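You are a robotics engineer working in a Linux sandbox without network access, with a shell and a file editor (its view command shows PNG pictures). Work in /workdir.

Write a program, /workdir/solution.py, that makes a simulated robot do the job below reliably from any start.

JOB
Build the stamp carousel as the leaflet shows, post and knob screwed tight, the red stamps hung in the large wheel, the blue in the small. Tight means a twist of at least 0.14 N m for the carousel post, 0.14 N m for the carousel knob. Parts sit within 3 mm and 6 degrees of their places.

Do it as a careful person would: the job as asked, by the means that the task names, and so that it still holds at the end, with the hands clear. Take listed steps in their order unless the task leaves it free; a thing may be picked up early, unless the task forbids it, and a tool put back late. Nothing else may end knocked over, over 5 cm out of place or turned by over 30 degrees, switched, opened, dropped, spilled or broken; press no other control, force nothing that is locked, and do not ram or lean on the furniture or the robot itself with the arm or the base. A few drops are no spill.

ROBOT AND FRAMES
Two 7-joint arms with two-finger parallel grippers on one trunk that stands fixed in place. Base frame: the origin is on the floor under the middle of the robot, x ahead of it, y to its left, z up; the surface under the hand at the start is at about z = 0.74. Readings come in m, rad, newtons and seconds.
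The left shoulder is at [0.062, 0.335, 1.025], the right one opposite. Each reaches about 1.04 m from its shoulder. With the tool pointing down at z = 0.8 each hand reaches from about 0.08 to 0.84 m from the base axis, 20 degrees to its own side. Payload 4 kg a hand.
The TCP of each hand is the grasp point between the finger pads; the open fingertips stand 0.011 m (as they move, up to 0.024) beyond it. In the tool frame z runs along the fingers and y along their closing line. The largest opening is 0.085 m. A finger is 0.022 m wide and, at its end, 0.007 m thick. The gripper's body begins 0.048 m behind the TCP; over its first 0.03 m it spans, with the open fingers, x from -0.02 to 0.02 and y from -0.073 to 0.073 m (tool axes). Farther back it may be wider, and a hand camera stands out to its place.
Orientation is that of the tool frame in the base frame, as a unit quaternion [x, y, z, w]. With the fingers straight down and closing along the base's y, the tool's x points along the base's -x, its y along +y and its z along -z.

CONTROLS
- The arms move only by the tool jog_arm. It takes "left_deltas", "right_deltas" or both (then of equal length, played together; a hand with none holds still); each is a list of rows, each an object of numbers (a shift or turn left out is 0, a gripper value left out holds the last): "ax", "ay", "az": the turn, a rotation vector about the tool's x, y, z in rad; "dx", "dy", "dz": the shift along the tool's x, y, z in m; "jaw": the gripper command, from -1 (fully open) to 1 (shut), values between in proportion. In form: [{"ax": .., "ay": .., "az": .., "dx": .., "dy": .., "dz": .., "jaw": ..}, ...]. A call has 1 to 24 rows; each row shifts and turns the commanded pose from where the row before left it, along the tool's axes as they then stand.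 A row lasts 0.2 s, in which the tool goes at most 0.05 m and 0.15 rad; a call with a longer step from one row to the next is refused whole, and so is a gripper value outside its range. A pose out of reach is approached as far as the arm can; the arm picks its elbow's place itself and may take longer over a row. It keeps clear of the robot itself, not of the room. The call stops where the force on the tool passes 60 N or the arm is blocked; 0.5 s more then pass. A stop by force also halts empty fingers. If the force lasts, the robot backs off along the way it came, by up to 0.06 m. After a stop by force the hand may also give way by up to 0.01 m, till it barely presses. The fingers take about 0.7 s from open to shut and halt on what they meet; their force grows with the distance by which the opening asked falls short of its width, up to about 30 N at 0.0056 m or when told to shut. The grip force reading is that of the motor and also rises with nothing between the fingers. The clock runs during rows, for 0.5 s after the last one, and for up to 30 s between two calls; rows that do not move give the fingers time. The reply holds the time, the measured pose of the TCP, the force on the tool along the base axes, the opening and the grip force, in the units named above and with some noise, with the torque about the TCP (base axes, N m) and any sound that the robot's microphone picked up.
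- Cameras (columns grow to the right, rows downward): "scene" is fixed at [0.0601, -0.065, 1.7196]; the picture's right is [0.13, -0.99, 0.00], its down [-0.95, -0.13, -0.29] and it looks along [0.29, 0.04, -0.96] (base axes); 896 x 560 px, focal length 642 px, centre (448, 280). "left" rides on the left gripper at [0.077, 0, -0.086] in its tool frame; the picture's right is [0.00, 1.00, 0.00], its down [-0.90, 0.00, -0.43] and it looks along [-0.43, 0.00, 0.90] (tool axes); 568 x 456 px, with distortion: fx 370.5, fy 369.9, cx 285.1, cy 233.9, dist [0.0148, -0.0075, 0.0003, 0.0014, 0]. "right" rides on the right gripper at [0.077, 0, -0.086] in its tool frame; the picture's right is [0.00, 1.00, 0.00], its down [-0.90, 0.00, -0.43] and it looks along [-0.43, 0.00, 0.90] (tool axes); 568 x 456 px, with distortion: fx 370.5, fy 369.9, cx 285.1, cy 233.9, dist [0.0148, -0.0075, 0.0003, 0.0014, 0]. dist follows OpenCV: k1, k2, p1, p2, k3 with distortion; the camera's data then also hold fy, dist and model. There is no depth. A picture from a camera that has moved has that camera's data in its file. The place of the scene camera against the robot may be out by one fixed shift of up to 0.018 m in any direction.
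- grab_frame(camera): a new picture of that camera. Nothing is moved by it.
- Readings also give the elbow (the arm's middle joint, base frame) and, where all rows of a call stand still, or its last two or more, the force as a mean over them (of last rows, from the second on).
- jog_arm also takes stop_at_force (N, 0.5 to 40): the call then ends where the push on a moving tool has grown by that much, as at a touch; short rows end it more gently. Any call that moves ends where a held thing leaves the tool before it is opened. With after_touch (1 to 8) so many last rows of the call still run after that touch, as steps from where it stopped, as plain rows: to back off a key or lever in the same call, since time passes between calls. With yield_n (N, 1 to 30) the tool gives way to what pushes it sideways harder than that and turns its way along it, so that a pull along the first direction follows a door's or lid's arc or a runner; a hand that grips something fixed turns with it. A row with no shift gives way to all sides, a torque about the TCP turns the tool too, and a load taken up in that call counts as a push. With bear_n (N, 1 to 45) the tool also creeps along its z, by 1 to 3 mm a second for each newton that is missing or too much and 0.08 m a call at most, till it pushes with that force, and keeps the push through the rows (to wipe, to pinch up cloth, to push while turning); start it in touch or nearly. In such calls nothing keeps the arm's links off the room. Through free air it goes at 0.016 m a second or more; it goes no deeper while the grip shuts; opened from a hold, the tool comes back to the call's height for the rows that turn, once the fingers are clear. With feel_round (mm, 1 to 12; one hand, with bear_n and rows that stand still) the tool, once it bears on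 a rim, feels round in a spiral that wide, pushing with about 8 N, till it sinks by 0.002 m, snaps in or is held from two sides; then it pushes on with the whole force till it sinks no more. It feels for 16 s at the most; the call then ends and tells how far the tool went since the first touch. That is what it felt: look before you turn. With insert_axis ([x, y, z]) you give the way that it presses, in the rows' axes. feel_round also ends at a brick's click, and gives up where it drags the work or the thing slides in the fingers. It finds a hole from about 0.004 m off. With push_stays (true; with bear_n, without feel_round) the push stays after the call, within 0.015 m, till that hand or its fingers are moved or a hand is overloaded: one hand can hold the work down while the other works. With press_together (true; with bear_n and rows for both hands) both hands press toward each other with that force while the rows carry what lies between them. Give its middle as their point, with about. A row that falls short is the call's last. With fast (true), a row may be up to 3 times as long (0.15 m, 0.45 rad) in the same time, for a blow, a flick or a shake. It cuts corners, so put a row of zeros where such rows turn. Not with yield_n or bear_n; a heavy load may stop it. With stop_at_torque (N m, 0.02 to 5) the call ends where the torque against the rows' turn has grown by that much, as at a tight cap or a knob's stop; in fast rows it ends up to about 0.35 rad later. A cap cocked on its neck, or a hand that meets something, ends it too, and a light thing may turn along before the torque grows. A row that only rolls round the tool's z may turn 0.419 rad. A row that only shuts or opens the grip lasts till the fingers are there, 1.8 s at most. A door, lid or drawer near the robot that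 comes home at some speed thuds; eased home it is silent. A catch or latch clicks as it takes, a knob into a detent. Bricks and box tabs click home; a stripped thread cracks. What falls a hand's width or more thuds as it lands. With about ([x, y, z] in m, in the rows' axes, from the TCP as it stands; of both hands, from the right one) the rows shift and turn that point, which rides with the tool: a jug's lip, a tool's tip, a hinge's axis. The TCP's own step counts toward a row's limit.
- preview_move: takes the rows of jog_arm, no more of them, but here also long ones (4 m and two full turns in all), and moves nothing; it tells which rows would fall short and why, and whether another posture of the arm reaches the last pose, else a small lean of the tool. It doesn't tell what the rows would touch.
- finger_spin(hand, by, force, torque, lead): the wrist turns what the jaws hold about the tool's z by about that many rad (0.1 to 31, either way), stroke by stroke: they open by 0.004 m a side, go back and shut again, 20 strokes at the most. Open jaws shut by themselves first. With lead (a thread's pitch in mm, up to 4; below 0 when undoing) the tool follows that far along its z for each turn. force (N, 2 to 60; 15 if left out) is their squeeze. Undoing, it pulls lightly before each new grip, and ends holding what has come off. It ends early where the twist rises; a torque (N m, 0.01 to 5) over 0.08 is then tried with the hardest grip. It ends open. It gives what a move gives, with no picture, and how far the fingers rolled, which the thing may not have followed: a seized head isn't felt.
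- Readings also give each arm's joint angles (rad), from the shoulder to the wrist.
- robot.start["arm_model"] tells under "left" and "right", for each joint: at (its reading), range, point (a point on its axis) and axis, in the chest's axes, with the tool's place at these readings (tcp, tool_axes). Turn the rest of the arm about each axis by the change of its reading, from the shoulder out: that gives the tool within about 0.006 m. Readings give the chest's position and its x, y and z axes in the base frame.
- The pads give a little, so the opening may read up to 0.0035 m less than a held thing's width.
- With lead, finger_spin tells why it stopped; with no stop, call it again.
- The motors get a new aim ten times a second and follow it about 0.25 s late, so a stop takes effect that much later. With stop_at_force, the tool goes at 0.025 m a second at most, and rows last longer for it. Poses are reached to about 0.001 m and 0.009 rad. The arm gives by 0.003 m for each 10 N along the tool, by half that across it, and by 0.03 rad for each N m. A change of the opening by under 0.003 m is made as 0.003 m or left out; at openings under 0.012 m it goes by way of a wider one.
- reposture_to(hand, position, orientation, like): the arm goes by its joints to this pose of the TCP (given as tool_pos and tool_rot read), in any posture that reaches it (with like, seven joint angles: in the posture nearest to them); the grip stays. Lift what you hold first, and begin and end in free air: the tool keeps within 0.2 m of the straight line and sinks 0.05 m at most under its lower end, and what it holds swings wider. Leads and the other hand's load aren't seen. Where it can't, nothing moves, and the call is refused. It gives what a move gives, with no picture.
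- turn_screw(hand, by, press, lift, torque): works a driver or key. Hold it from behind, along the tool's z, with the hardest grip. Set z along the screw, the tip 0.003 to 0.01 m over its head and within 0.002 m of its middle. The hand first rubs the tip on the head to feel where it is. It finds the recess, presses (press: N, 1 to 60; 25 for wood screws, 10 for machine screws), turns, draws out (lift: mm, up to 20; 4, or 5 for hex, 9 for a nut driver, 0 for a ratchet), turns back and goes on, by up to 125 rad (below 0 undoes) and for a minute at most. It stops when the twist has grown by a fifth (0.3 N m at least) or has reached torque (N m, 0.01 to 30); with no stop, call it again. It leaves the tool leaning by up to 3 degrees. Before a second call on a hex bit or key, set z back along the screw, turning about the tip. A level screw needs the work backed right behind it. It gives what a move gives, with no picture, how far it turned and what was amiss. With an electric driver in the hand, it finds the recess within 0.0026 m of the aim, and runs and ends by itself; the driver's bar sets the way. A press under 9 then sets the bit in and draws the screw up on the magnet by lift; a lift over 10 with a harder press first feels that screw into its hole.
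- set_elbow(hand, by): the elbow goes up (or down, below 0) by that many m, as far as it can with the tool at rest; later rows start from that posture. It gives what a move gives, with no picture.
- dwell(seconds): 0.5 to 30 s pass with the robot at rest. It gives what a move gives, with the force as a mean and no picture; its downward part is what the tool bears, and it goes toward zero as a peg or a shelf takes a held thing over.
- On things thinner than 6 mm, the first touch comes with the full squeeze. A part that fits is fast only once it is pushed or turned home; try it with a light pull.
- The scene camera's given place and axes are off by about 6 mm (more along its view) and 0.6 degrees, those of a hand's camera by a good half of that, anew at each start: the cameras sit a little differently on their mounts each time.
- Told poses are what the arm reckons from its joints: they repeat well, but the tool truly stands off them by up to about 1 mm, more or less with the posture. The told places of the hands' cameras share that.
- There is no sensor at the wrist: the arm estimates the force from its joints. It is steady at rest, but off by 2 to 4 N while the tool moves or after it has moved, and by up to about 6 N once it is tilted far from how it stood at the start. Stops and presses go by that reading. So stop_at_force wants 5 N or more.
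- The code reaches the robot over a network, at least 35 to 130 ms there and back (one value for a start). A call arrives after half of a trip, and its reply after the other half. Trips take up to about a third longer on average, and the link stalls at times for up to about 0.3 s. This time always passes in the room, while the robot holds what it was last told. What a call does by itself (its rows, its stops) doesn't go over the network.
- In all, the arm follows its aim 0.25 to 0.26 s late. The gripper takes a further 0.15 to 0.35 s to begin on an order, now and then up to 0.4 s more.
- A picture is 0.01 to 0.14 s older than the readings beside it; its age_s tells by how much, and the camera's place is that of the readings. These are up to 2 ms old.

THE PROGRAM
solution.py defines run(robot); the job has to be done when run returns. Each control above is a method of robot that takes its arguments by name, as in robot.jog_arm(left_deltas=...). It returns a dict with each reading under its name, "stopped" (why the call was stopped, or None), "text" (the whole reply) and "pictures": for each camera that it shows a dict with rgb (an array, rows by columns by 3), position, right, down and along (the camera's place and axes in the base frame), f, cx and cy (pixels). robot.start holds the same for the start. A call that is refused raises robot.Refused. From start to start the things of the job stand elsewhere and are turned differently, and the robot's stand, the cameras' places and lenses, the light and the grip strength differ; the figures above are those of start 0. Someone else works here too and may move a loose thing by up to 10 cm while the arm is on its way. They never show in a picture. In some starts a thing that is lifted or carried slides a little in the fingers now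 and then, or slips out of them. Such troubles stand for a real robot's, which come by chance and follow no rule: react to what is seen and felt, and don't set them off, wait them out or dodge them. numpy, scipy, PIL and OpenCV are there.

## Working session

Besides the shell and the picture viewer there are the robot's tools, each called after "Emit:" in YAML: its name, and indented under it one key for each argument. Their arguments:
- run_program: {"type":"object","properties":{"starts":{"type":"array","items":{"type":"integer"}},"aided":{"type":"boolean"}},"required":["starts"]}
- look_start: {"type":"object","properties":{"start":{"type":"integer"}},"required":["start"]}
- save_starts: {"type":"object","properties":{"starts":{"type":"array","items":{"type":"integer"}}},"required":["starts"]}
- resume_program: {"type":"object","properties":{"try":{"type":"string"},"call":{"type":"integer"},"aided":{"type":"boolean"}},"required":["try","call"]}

Start 0 reads:
time: 0.0
left_tool_pos: [0.4532, 0.0763, 1.0816]
left_tool_rot: [0.0, 1.0, 0.0, 0.0]
left_force: [0.0, 0.0, 0.0]
left_torque: [0.0, 0.0, 0.0]
left_opening: 0.0851
left_grasp_force: 0.1
left_joint angles: [0.36, 0.4, -0.337, 1.264, 0.129, 1.499, 2.461]
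left_elbow: [0.2138, 0.2779, 1.413]
right_tool_pos: [0.4838, -0.2481, 1.0535]
right_tool_rot: [0.0, 1.0, 0.0, 0.001]
right_force: [0.0, 0.0, 0.0]
right_torque: [0.0, 0.0, 0.0]
right_opening: 0.0851
right_grasp_force: 0.1
right_joint angles: [-0.496, 0.504, -1.105, 1.454, 0.45, 1.456, 2.532]
right_elbow: [0.23, -0.432, 1.396]
chest position: [-0.0, 0.0, 1.0248]
chest axes: [[1.0, 0.0004, 0.0], [-0.0004, 1.0, 0.0], [0.0, 0.0, 1.0]]
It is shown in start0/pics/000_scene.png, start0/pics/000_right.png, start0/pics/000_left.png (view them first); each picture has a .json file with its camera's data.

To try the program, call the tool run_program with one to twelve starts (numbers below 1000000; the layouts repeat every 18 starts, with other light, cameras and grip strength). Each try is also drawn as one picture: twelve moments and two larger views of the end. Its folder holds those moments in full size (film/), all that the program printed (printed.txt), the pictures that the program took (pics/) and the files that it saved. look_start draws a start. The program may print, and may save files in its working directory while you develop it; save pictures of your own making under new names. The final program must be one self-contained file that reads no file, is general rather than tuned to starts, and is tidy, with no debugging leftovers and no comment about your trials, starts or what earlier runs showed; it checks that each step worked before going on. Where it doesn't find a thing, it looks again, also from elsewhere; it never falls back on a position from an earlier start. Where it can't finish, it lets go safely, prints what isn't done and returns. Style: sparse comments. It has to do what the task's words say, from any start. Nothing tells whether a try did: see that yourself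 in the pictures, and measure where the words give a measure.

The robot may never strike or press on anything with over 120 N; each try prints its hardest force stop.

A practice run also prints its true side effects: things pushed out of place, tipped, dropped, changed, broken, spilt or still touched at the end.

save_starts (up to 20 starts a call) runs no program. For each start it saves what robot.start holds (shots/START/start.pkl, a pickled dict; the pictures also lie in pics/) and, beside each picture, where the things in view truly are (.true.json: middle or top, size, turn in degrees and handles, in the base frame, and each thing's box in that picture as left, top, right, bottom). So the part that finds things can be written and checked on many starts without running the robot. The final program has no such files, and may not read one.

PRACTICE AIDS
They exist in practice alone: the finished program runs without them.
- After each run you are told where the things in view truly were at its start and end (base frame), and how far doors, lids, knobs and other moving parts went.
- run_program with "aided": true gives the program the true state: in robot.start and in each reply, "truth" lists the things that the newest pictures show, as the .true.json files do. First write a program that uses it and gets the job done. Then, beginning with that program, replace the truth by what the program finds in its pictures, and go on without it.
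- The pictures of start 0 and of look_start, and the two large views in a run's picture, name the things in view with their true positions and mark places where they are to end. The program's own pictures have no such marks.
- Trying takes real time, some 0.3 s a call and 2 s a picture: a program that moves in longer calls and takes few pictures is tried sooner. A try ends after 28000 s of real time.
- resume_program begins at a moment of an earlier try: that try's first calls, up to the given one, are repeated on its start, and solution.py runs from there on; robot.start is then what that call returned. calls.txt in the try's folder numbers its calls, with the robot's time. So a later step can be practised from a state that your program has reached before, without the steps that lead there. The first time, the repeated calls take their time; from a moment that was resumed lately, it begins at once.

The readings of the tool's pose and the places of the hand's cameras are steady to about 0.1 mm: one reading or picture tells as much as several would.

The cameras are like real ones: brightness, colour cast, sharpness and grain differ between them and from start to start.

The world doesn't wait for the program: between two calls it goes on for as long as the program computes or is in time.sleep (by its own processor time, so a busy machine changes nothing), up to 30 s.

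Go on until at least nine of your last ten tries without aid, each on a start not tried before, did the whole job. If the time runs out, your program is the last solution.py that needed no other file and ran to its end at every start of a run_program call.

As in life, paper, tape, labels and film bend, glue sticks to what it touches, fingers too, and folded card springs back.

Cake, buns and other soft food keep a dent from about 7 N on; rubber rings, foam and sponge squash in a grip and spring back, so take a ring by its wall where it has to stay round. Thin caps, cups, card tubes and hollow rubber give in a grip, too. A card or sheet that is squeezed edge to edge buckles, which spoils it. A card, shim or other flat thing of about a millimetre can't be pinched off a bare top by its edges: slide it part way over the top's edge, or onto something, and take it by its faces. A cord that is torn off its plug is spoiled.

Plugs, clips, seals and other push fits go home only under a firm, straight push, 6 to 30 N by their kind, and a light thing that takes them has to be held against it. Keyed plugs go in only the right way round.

```bash
cd /workdir; ls -laR . | head -50; cat start0/pics/*.json; nproc; free -g; python3 -V; pip list 2>/dev/null | head -50
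```

```text
.:
total 16
drwxr-xr-x  4 agent agent 4096 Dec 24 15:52 .
drwxr-xr-x 22 root  root  4096 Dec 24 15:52 ..
drwxr-xr-x  2 agent agent 4096 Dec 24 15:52 pics
drwxr-xr-x  3 agent agent 4096 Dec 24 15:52 start0

./pics:
total 8
drwxr-xr-x 2 agent agent 4096 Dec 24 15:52 .
drwxr-xr-x 4 agent agent 4096 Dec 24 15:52 ..

./start0:
total 12
drwxr-xr-x 3 agent agent 4096 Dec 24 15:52 .
drwxr-xr-x 4 agent agent 4096 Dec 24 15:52 ..
drwxr-xr-x 2 agent agent 4096 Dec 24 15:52 pics

./start0/pics:
total 1504
drwxr-xr-x 2 agent agent   4096 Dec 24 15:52 .
drwxr-xr-x 3 agent agent   4096 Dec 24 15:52 ..
-rw-r--r-- 1 agent agent    273 Jan  1  1970 000_left.json
-rw-r--r-- 1 agent agent 363925 Jan  1  1970 000_left.png
-rw-r--r-- 1 agent agent    275 Jan  1  1970 000_right.json
-rw-r--r-- 1 agent agent 341531 Jan  1  1970 000_right.png
-rw-r--r-- 1 agent agent    198 Jan  1  1970 000_scene.json
-rw-r--r-- 1 agent agent 807656 Jan  1  1970 000_scene.png
{"position": [0.3755, 0.0763, 1.1682], "right": [-0.0007, 1.0, 0.0003], "down": [0.9028, 0.0004, 0.4299], "along": [0.4299, 0.0006, -0.9028], "f": 370.5, "cx": 285.1, "cy": 233.9, "fy": 369.9, "dist": [0.0148, -0.0075, 0.0003, 0.0014, 0], "model": "radial", "age_s": 0.034}{"position": [0.4066, -0.2491, 1.1387], "right": [0.0002, 1.0, -0.0001], "down": [0.9019, -0.0002, 0.4321], "along": [0.4321, -0.0002, -0.9019], "f": 370.5, "cx": 285.1, "cy": 233.9, "fy": 369.9, "dist": [0.0148, -0.0075, 0.0003, 0.0014, 0], "model": "radial", "age_s": 0.04}{"position": [0.0601, -0.065, 1.7196], "right": [0.1328, -0.9911, 0.0], "down": [-0.9487, -0.1271, -0.2894], "along": [0.2868, 0.0384, -0.9572], "f": 642.3, "cx": 448.0, "cy": 280.0, "age_s": 0.031}2
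               total        used        free      shared  buff/cache   available
Mem:               3           0           3           0           0           3
Swap:              0           0           0
Python 3.13.15
```

View /workdir/start0/pics/000_scene.png

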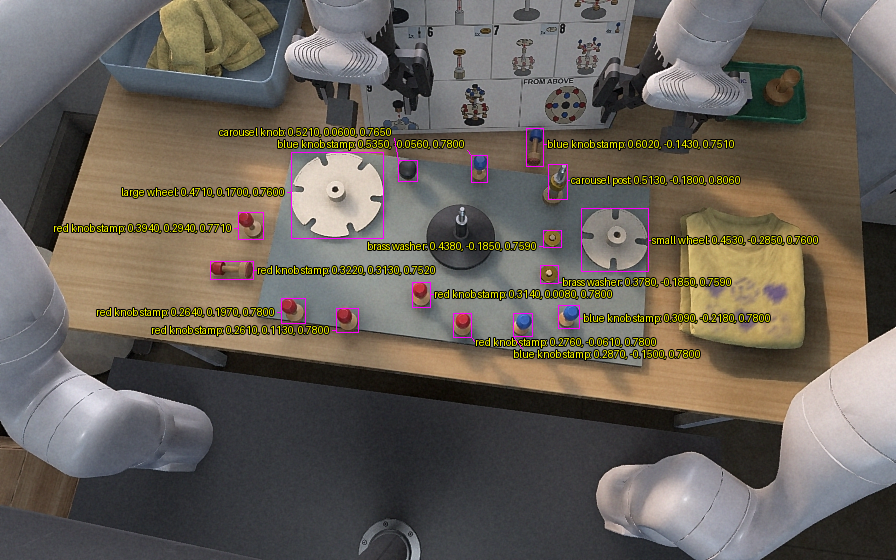

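View /workdir/start0/pics/000_right.png

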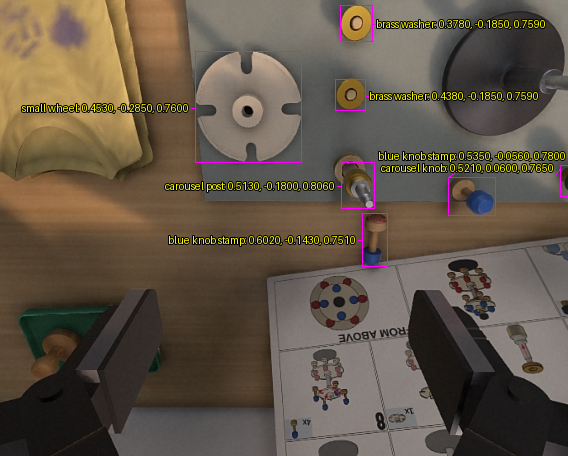

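View /workdir/start0/pics/000_left.png

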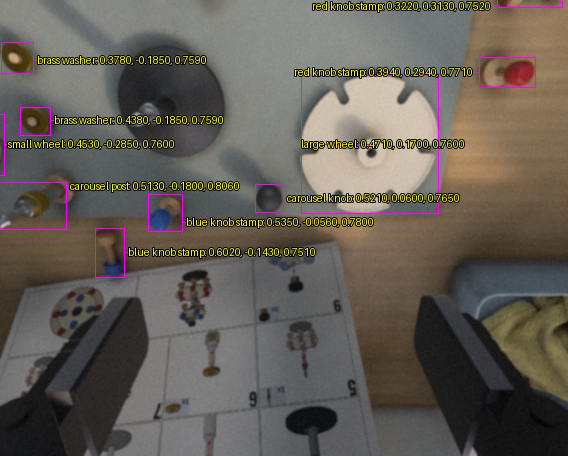

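Emit:
save_starts:
  starts: [0,1,2,3,4,5,6,7,8,9,10,11,12,13,14,15,16,17]

```text
shots/0: start.pkl, pics/000_scene.true.json, pics/000_right.true.json, pics/000_left.true.json
shots/1: start.pkl, pics/000_scene.true.json, pics/000_right.true.json, pics/000_left.true.json
shots/2: start.pkl, pics/000_scene.true.json, pics/000_right.true.json, pics/000_left.true.json
shots/3: start.pkl, pics/000_scene.true.json, pics/000_right.true.json, pics/000_left.true.json
shots/4: start.pkl, pics/000_scene.true.json, pics/000_right.true.json, pics/000_left.true.json
shots/5: start.pkl, pics/000_scene.true.json, pics/000_right.true.json, pics/000_left.true.json
shots/6: start.pkl, pics/000_scene.true.json, pics/000_right.true.json, pics/000_left.true.json
shots/7: start.pkl, pics/000_scene.true.json, pics/000_right.true.json, pics/000_left.true.json
shots/8: start.pkl, pics/000_scene.true.json, pics/000_right.true.json, pics/000_left.true.json
shots/9: start.pkl, pics/000_scene.true.json, pics/000_right.true.json, pics/000_left.true.json
shots/10: start.pkl, pics/000_scene.true.json, pics/000_right.true.json, pics/000_left.true.json
shots/11: start.pkl, pics/000_scene.true.json, pics/000_right.true.json, pics/000_left.true.json
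shots/12: start.pkl, pics/000_scene.true.json, pics/000_right.true.json, pics/000_left.true.json
shots/13: start.pkl, pics/000_scene.true.json, pics/000_right.true.json, pics/000_left.true.json
shots/14: start.pkl, pics/000_scene.true.json, pics/000_right.true.json, pics/000_left.true.json
shots/15: start.pkl, pics/000_scene.true.json, pics/000_right.true.json, pics/000_left.true.json
shots/16: start.pkl, pics/000_scene.true.json, pics/000_right.true.json, pics/000_left.true.json
shots/17: start.pkl, pics/000_scene.true.json, pics/000_right.true.json, pics/000_left.true.json
```

```bash
cd /workdir; ls -R shots/0; cat shots/0/pics/000_scene.true.json; echo; python3 -c "
import pickle
s=pickle.load(open('shots/0/start.pkl','rb'))
for k,v in s.items():
    if k=='pictures':
        for c,p in v.items(): print(c,{a:(b if a!='rgb' else b.shape) for a,b in p.items()})
    else: print(k,':',v)
"; python3 -c "import numpy,scipy,cv2,PIL; print(numpy.__version__,scipy.__version__,cv2.__version__,PIL.__version__)"; python3 -c "import matplotlib; print(matplotlib.__version__)"; python3 -c "import torch"; python3 -c "import sklearn"; python3 -c "import mujoco"; which gcc g++ cc
```

```text
shots/0:
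pics
start.pkl

shots/0/pics:
000_left.json
000_left.png
000_left.true.json
000_right.json
000_right.png
000_right.true.json
000_scene.json
000_scene.png
000_scene.true.json
{"time_s": 0.0, "things": [{"name": "brass washer", "centre": [0.438, -0.185, 0.759], "size": [0.028, 0.028, 0.005], "yaw": -90.0, "tilt": 0, "foot_top_z": [0.757, 0.762], "box": [543, 230, 561, 247]}, {"name": "large wheel", "centre": [0.471, 0.17, 0.76], "size": [0.149, 0.15, 0.022], "yaw": -90.0, "tilt": 0, "foot_top_z": [0.749, 0.771], "box": [291, 152, 383, 238]}, {"name": "red knob stamp", "centre": [0.322, 0.313, 0.752], "size": [0.028, 0.028, 0.062], "yaw": 22.0, "tilt": 94, "foot_top_z": [0.734, 0.771], "box": [210, 261, 253, 279]}, {"name": "red knob stamp", "centre": [0.314, 0.008, 0.78], "size": [0.028, 0.028, 0.062], "yaw": -167.0, "tilt": 0, "foot_top_z": [0.749, 0.811], "box": [412, 282, 430, 307]}, {"name": "red knob stamp", "centre": [0.261, 0.113, 0.78], "size": [0.028, 0.028, 0.062], "yaw": 114.0, "tilt": 0, "foot_top_z": [0.749, 0.811], "box": [336, 308, 358, 332]}, {"name": "red knob stamp", "centre": [0.394, 0.294, 0.771], "size": [0.028, 0.028, 0.062], "yaw": -115.0, "tilt": 0, "foot_top_z": [0.74, 0.802], "box": [238, 212, 263, 239]}, {"name": "red knob stamp", "centre": [0.264, 0.197, 0.78], "size": [0.028, 0.028, 0.062], "yaw": -103.0, "tilt": 0, "foot_top_z": [0.749, 0.811], "box": [281, 298, 305, 323]}, {"name": "red knob stamp", "centre": [0.276, -0.061, 0.78], "size": [0.028, 0.028, 0.062], "yaw": -23.0, "tilt": 0, "foot_top_z": [0.749, 0.811], "box": [453, 313, 471, 337]}, {"name": "brass washer", "centre": [0.378, -0.185, 0.759], "size": [0.028, 0.028, 0.005], "yaw": -90.0, "tilt": 0, "foot_top_z": [0.757, 0.762], "box": [540, 265, 558, 283]}, {"name": "small wheel", "centre":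 [0.453, -0.285, 0.76], "size": [0.105, 0.105, 0.022], "yaw": 1.0, "tilt": 0, "foot_top_z": [0.749, 0.771], "box": [581, 208, 648, 271]}, {"name": "blue knob stamp", "centre": [0.602, -0.143, 0.751], "size": [0.024, 0.024, 0.062], "yaw": 88.0, "tilt": 91, "foot_top_z": [0.734, 0.769], "box": [526, 128, 543, 166]}, {"name": "blue knob stamp", "centre": [0.309, -0.218, 0.78], "size": [0.024, 0.024, 0.062], "yaw": 13.0, "tilt": 0, "foot_top_z": [0.749, 0.811], "box": [558, 305, 579, 328]}, {"name": "blue knob stamp", "centre": [0.287, -0.15, 0.78], "size": [0.024, 0.024, 0.062], "yaw": -147.0, "tilt": 0, "foot_top_z": [0.749, 0.811], "box": [513, 313, 532, 336]}, {"name": "blue knob stamp", "centre": [0.535, -0.056, 0.78], "size": [0.024, 0.024, 0.062], "yaw": -12.0, "tilt": 0, "foot_top_z": [0.749, 0.811], "box": [471, 155, 487, 182]}, {"name": "carousel post", "centre": [0.513, -0.18, 0.806], "size": [0.025, 0.025, 0.114], "yaw": 90.0, "tilt": 0, "foot_top_z": [0.749, 0.863], "box": [548, 164, 567, 199]}, {"name": "carousel knob", "centre": [0.521, 0.06, 0.765], "size": [0.03, 0.03, 0.033], "yaw": 170.0, "tilt": 0, "foot_top_z": [0.749, 0.782], "box": [398, 160, 417, 181]}]}
stopped : None
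text : time: 0.0
left_tool_pos: [0.4532, 0.0763, 1.0816]
left_tool_rot: [0.0, 1.0, 0.0, 0.0]
left_force: [0.0, 0.0, 0.0]
left_torque: [0.0, 0.0, 0.0]
left_opening: 0.0851
left_grasp_force: 0.1
left_joint angles: [0.36, 0.4, -0.337, 1.264, 0.129, 1.499, 2.461]
left_elbow: [0.2138, 0.2779, 1.413]
right_tool_pos: [0.4838, -0.2481, 1.0535]
right_tool_rot: [0.0, 1.0, 0.0, 0.001]
right_force: [0.0, 0.0, 0.0]
right_torque: [0.0, 0.0, 0.0]
right_opening: 0.0851
right_grasp_force: 0.1
right_joint angles: [-0.496, 0.504, -1.105, 1.454, 0.45, 1.456, 2.532]
right_elbow: [0.23, -0.432, 1.396]
chest position: [-0.0, 0.0, 1.0248]
chest axes: [[1.0, 0.0004, 0.0], [-0.0004, 1.0, 0.0], [0.0, 0.0, 1.0]]
time : 0.0
left_tool_pos : [0.4532, 0.0763, 1.0816]
left_tool_rot : [0.0, 1.0, 0.0, 0.0]
left_force : [0.0, 0.0, 0.0]
left_torque : [0.0, 0.0, 0.0]
left_opening : 0.0851
left_grasp_force : 0.1
left_joint angles : [0.36, 0.4, -0.337, 1.264, 0.129, 1.499, 2.461]
left_elbow : [0.2138, 0.2779, 1.413]
right_tool_pos : [0.4838, -0.2481, 1.0535]
right_tool_rot : [0.0, 1.0, 0.0, 0.001]
right_force : [0.0, 0.0, 0.0]
right_torque : [0.0, 0.0, 0.0]
right_opening : 0.0851
right_grasp_force : 0.1
right_joint angles : [-0.496, 0.504, -1.105, 1.454, 0.45, 1.456, 2.532]
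right_elbow : [0.23, -0.432, 1.396]
chest position : [-0.0, 0.0, 1.0248]
chest axes : [[1.0, 0.0004, 0.0], [-0.0004, 1.0, 0.0], [0.0, 0.0, 1.0]]
scene {'position': array([ 0.0601, -0.065 ,  1.7196]), 'right': array([ 0.1328, -0.9911,  0.    ]), 'down': array([-0.9487, -0.1271, -0.2894]), 'along': array([ 0.2868,  0.0384, -0.9572]), 'f': 642.3, 'cx': 448.0, 'cy': 280.0, 'age_s': 0.031, 'rgb': (560, 896, 3)}
right {'position': array([ 0.4066, -0.2491,  1.1387]), 'right': array([ 2.e-04,  1.e+00, -1.e-04]), 'down': array([ 9.019e-01, -2.000e-04,  4.321e-01]), 'along': array([ 4.321e-01, -2.000e-04, -9.019e-01]), 'f': 370.5, 'cx': 285.1, 'cy': 233.9, 'fy': 369.9, 'dist': array([ 0.0148, -0.0075,  0.0003,  0.0014,  0.    ]), 'model': 'radial', 'age_s': 0.04, 'rgb': (456, 568, 3)}
left {'position': array([0.3755, 0.0763, 1.1682]), 'right': array([-7.e-04,  1.e+00,  3.e-04]), 'down': array([9.028e-01, 4.000e-04, 4.299e-01]), 'along': array([ 4.299e-01,  6.000e-04, -9.028e-01]), 'f': 370.5, 'cx': 285.1, 'cy': 233.9, 'fy': 369.9, 'dist': array([ 0.0148, -0.0075,  0.0003,  0.0014,  0.    ]), 'model': 'radial', 'age_s': 0.034, 'rgb': (456, 568, 3)}
arm_model : {'left': {'at': [0.35936, 0.40038, -0.33615, 1.26397, 0.12933, 1.49889, 2.46144], 'range': [[-3.05433, 3.05433], [-2.19911, 2.19911], [-3.05433, 3.05433], [0.03491, 2.53073], [-3.05433, 3.05433], [-2.04204, 2.04204], [-3.05433, 3.05433]], 'point': [[0.06, 0.33, -0.1284], [0.0619, 0.335, 0.0], [0.1409, 0.3122, 0.1937], [0.2137, 0.2784, 0.3883], [0.3714, 0.1427, 0.374], [0.4534, 0.0761, 0.3663], [0.4532, 0.0761, 0.1988]], 'axis': [[0.0, 0.0, -1.0], [0.3517, 0.9361, 0.0], [0.3648, -0.1371, 0.9209], [0.6164, 0.7768, -0.1286], [0.7754, -0.6273, -0.0727], [0.629, 0.7774, 0.0001], [-0.0005, 0.0006, -1.0]], 'slides': [False, False, False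, False, False, False, False], 'tcp': [0.4531, 0.0761, 0.0568], 'tool_axes': [[-1.0, 0.0001, 0.0005], [0.0001, 1.0, 0.0006], [-0.0005, 0.0006, -1.0]]}, 'right': {'at': [-0.4955, 0.50388, -1.10497, 1.45421, 0.45012, 1.45543, 2.53195], 'range': [[-3.05433, 3.05433], [-2.19911, 2.19911], [-3.05433, 3.05433], [0.03491, 2.53073], [-3.05433, 3.05433], [-2.04204, 2.04204], [-3.05433, 3.05433]], 'point': [[0.06, -0.33, -0.1284], [0.0574, -0.3347, 0.0], [0.1438, -0.3886, 0.1842], [0.2301, -0.432, 0.3712], [0.3969, -0.3087, 0.3503], [0.4832, -0.2484, 0.3383], [0.4834, -0.2483, 0.1708]], 'axis': [[0.0, 0.0, 1.0], [0.4755, 0.8797, 0.0], [-0.4247, 0.2296, -0.8757], [-0.4747, 0.7672, 0.4313], [-0.8151, -0.5681, 0.1135], [-0.5719, 0.8203, -0.0011], [-0.0019, 0.0, 1.0]], 'slides': [False, False, False, False, False, False, False], 'tcp': [0.4837, -0.2483, 0.0288], 'tool_axes': [[-1.0, 0.0008, -0.0019], [0.0008, 1.0, 0.0], [0.0019, 0.0, -1.0]]}}
2.3.5 1.16.1 4.12.0 12.3.0Traceback (most recent call last):
  File "<string>", line 1, in <module>
    import matplotlib; print(matplotlib.__version__)
    ^^^^^^^^^^^^^^^^^
ModuleNotFoundError: No module named 'matplotlib'
Traceback (most recent call last):
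  File "<string>", line 1, in <module>
    import torch
ModuleNotFoundError: No module named 'torch'
Traceback (most recent call last):
  File "<string>", line 1, in <module>
    import sklearn
ModuleNotFoundError: No module named 'sklearn'
which: no gcc in (/usr/local/sbin:/usr/local/bin:/usr/sbin:/usr/bin:/sbin:/bin)
which: no g++ in (/usr/local/sbin:/usr/local/bin:/usr/sbin:/usr/bin:/sbin:/bin)
which: no cc in (/usr/local/sbin:/usr/local/bin:/usr/sbin:/usr/bin:/sbin:/bin)
```

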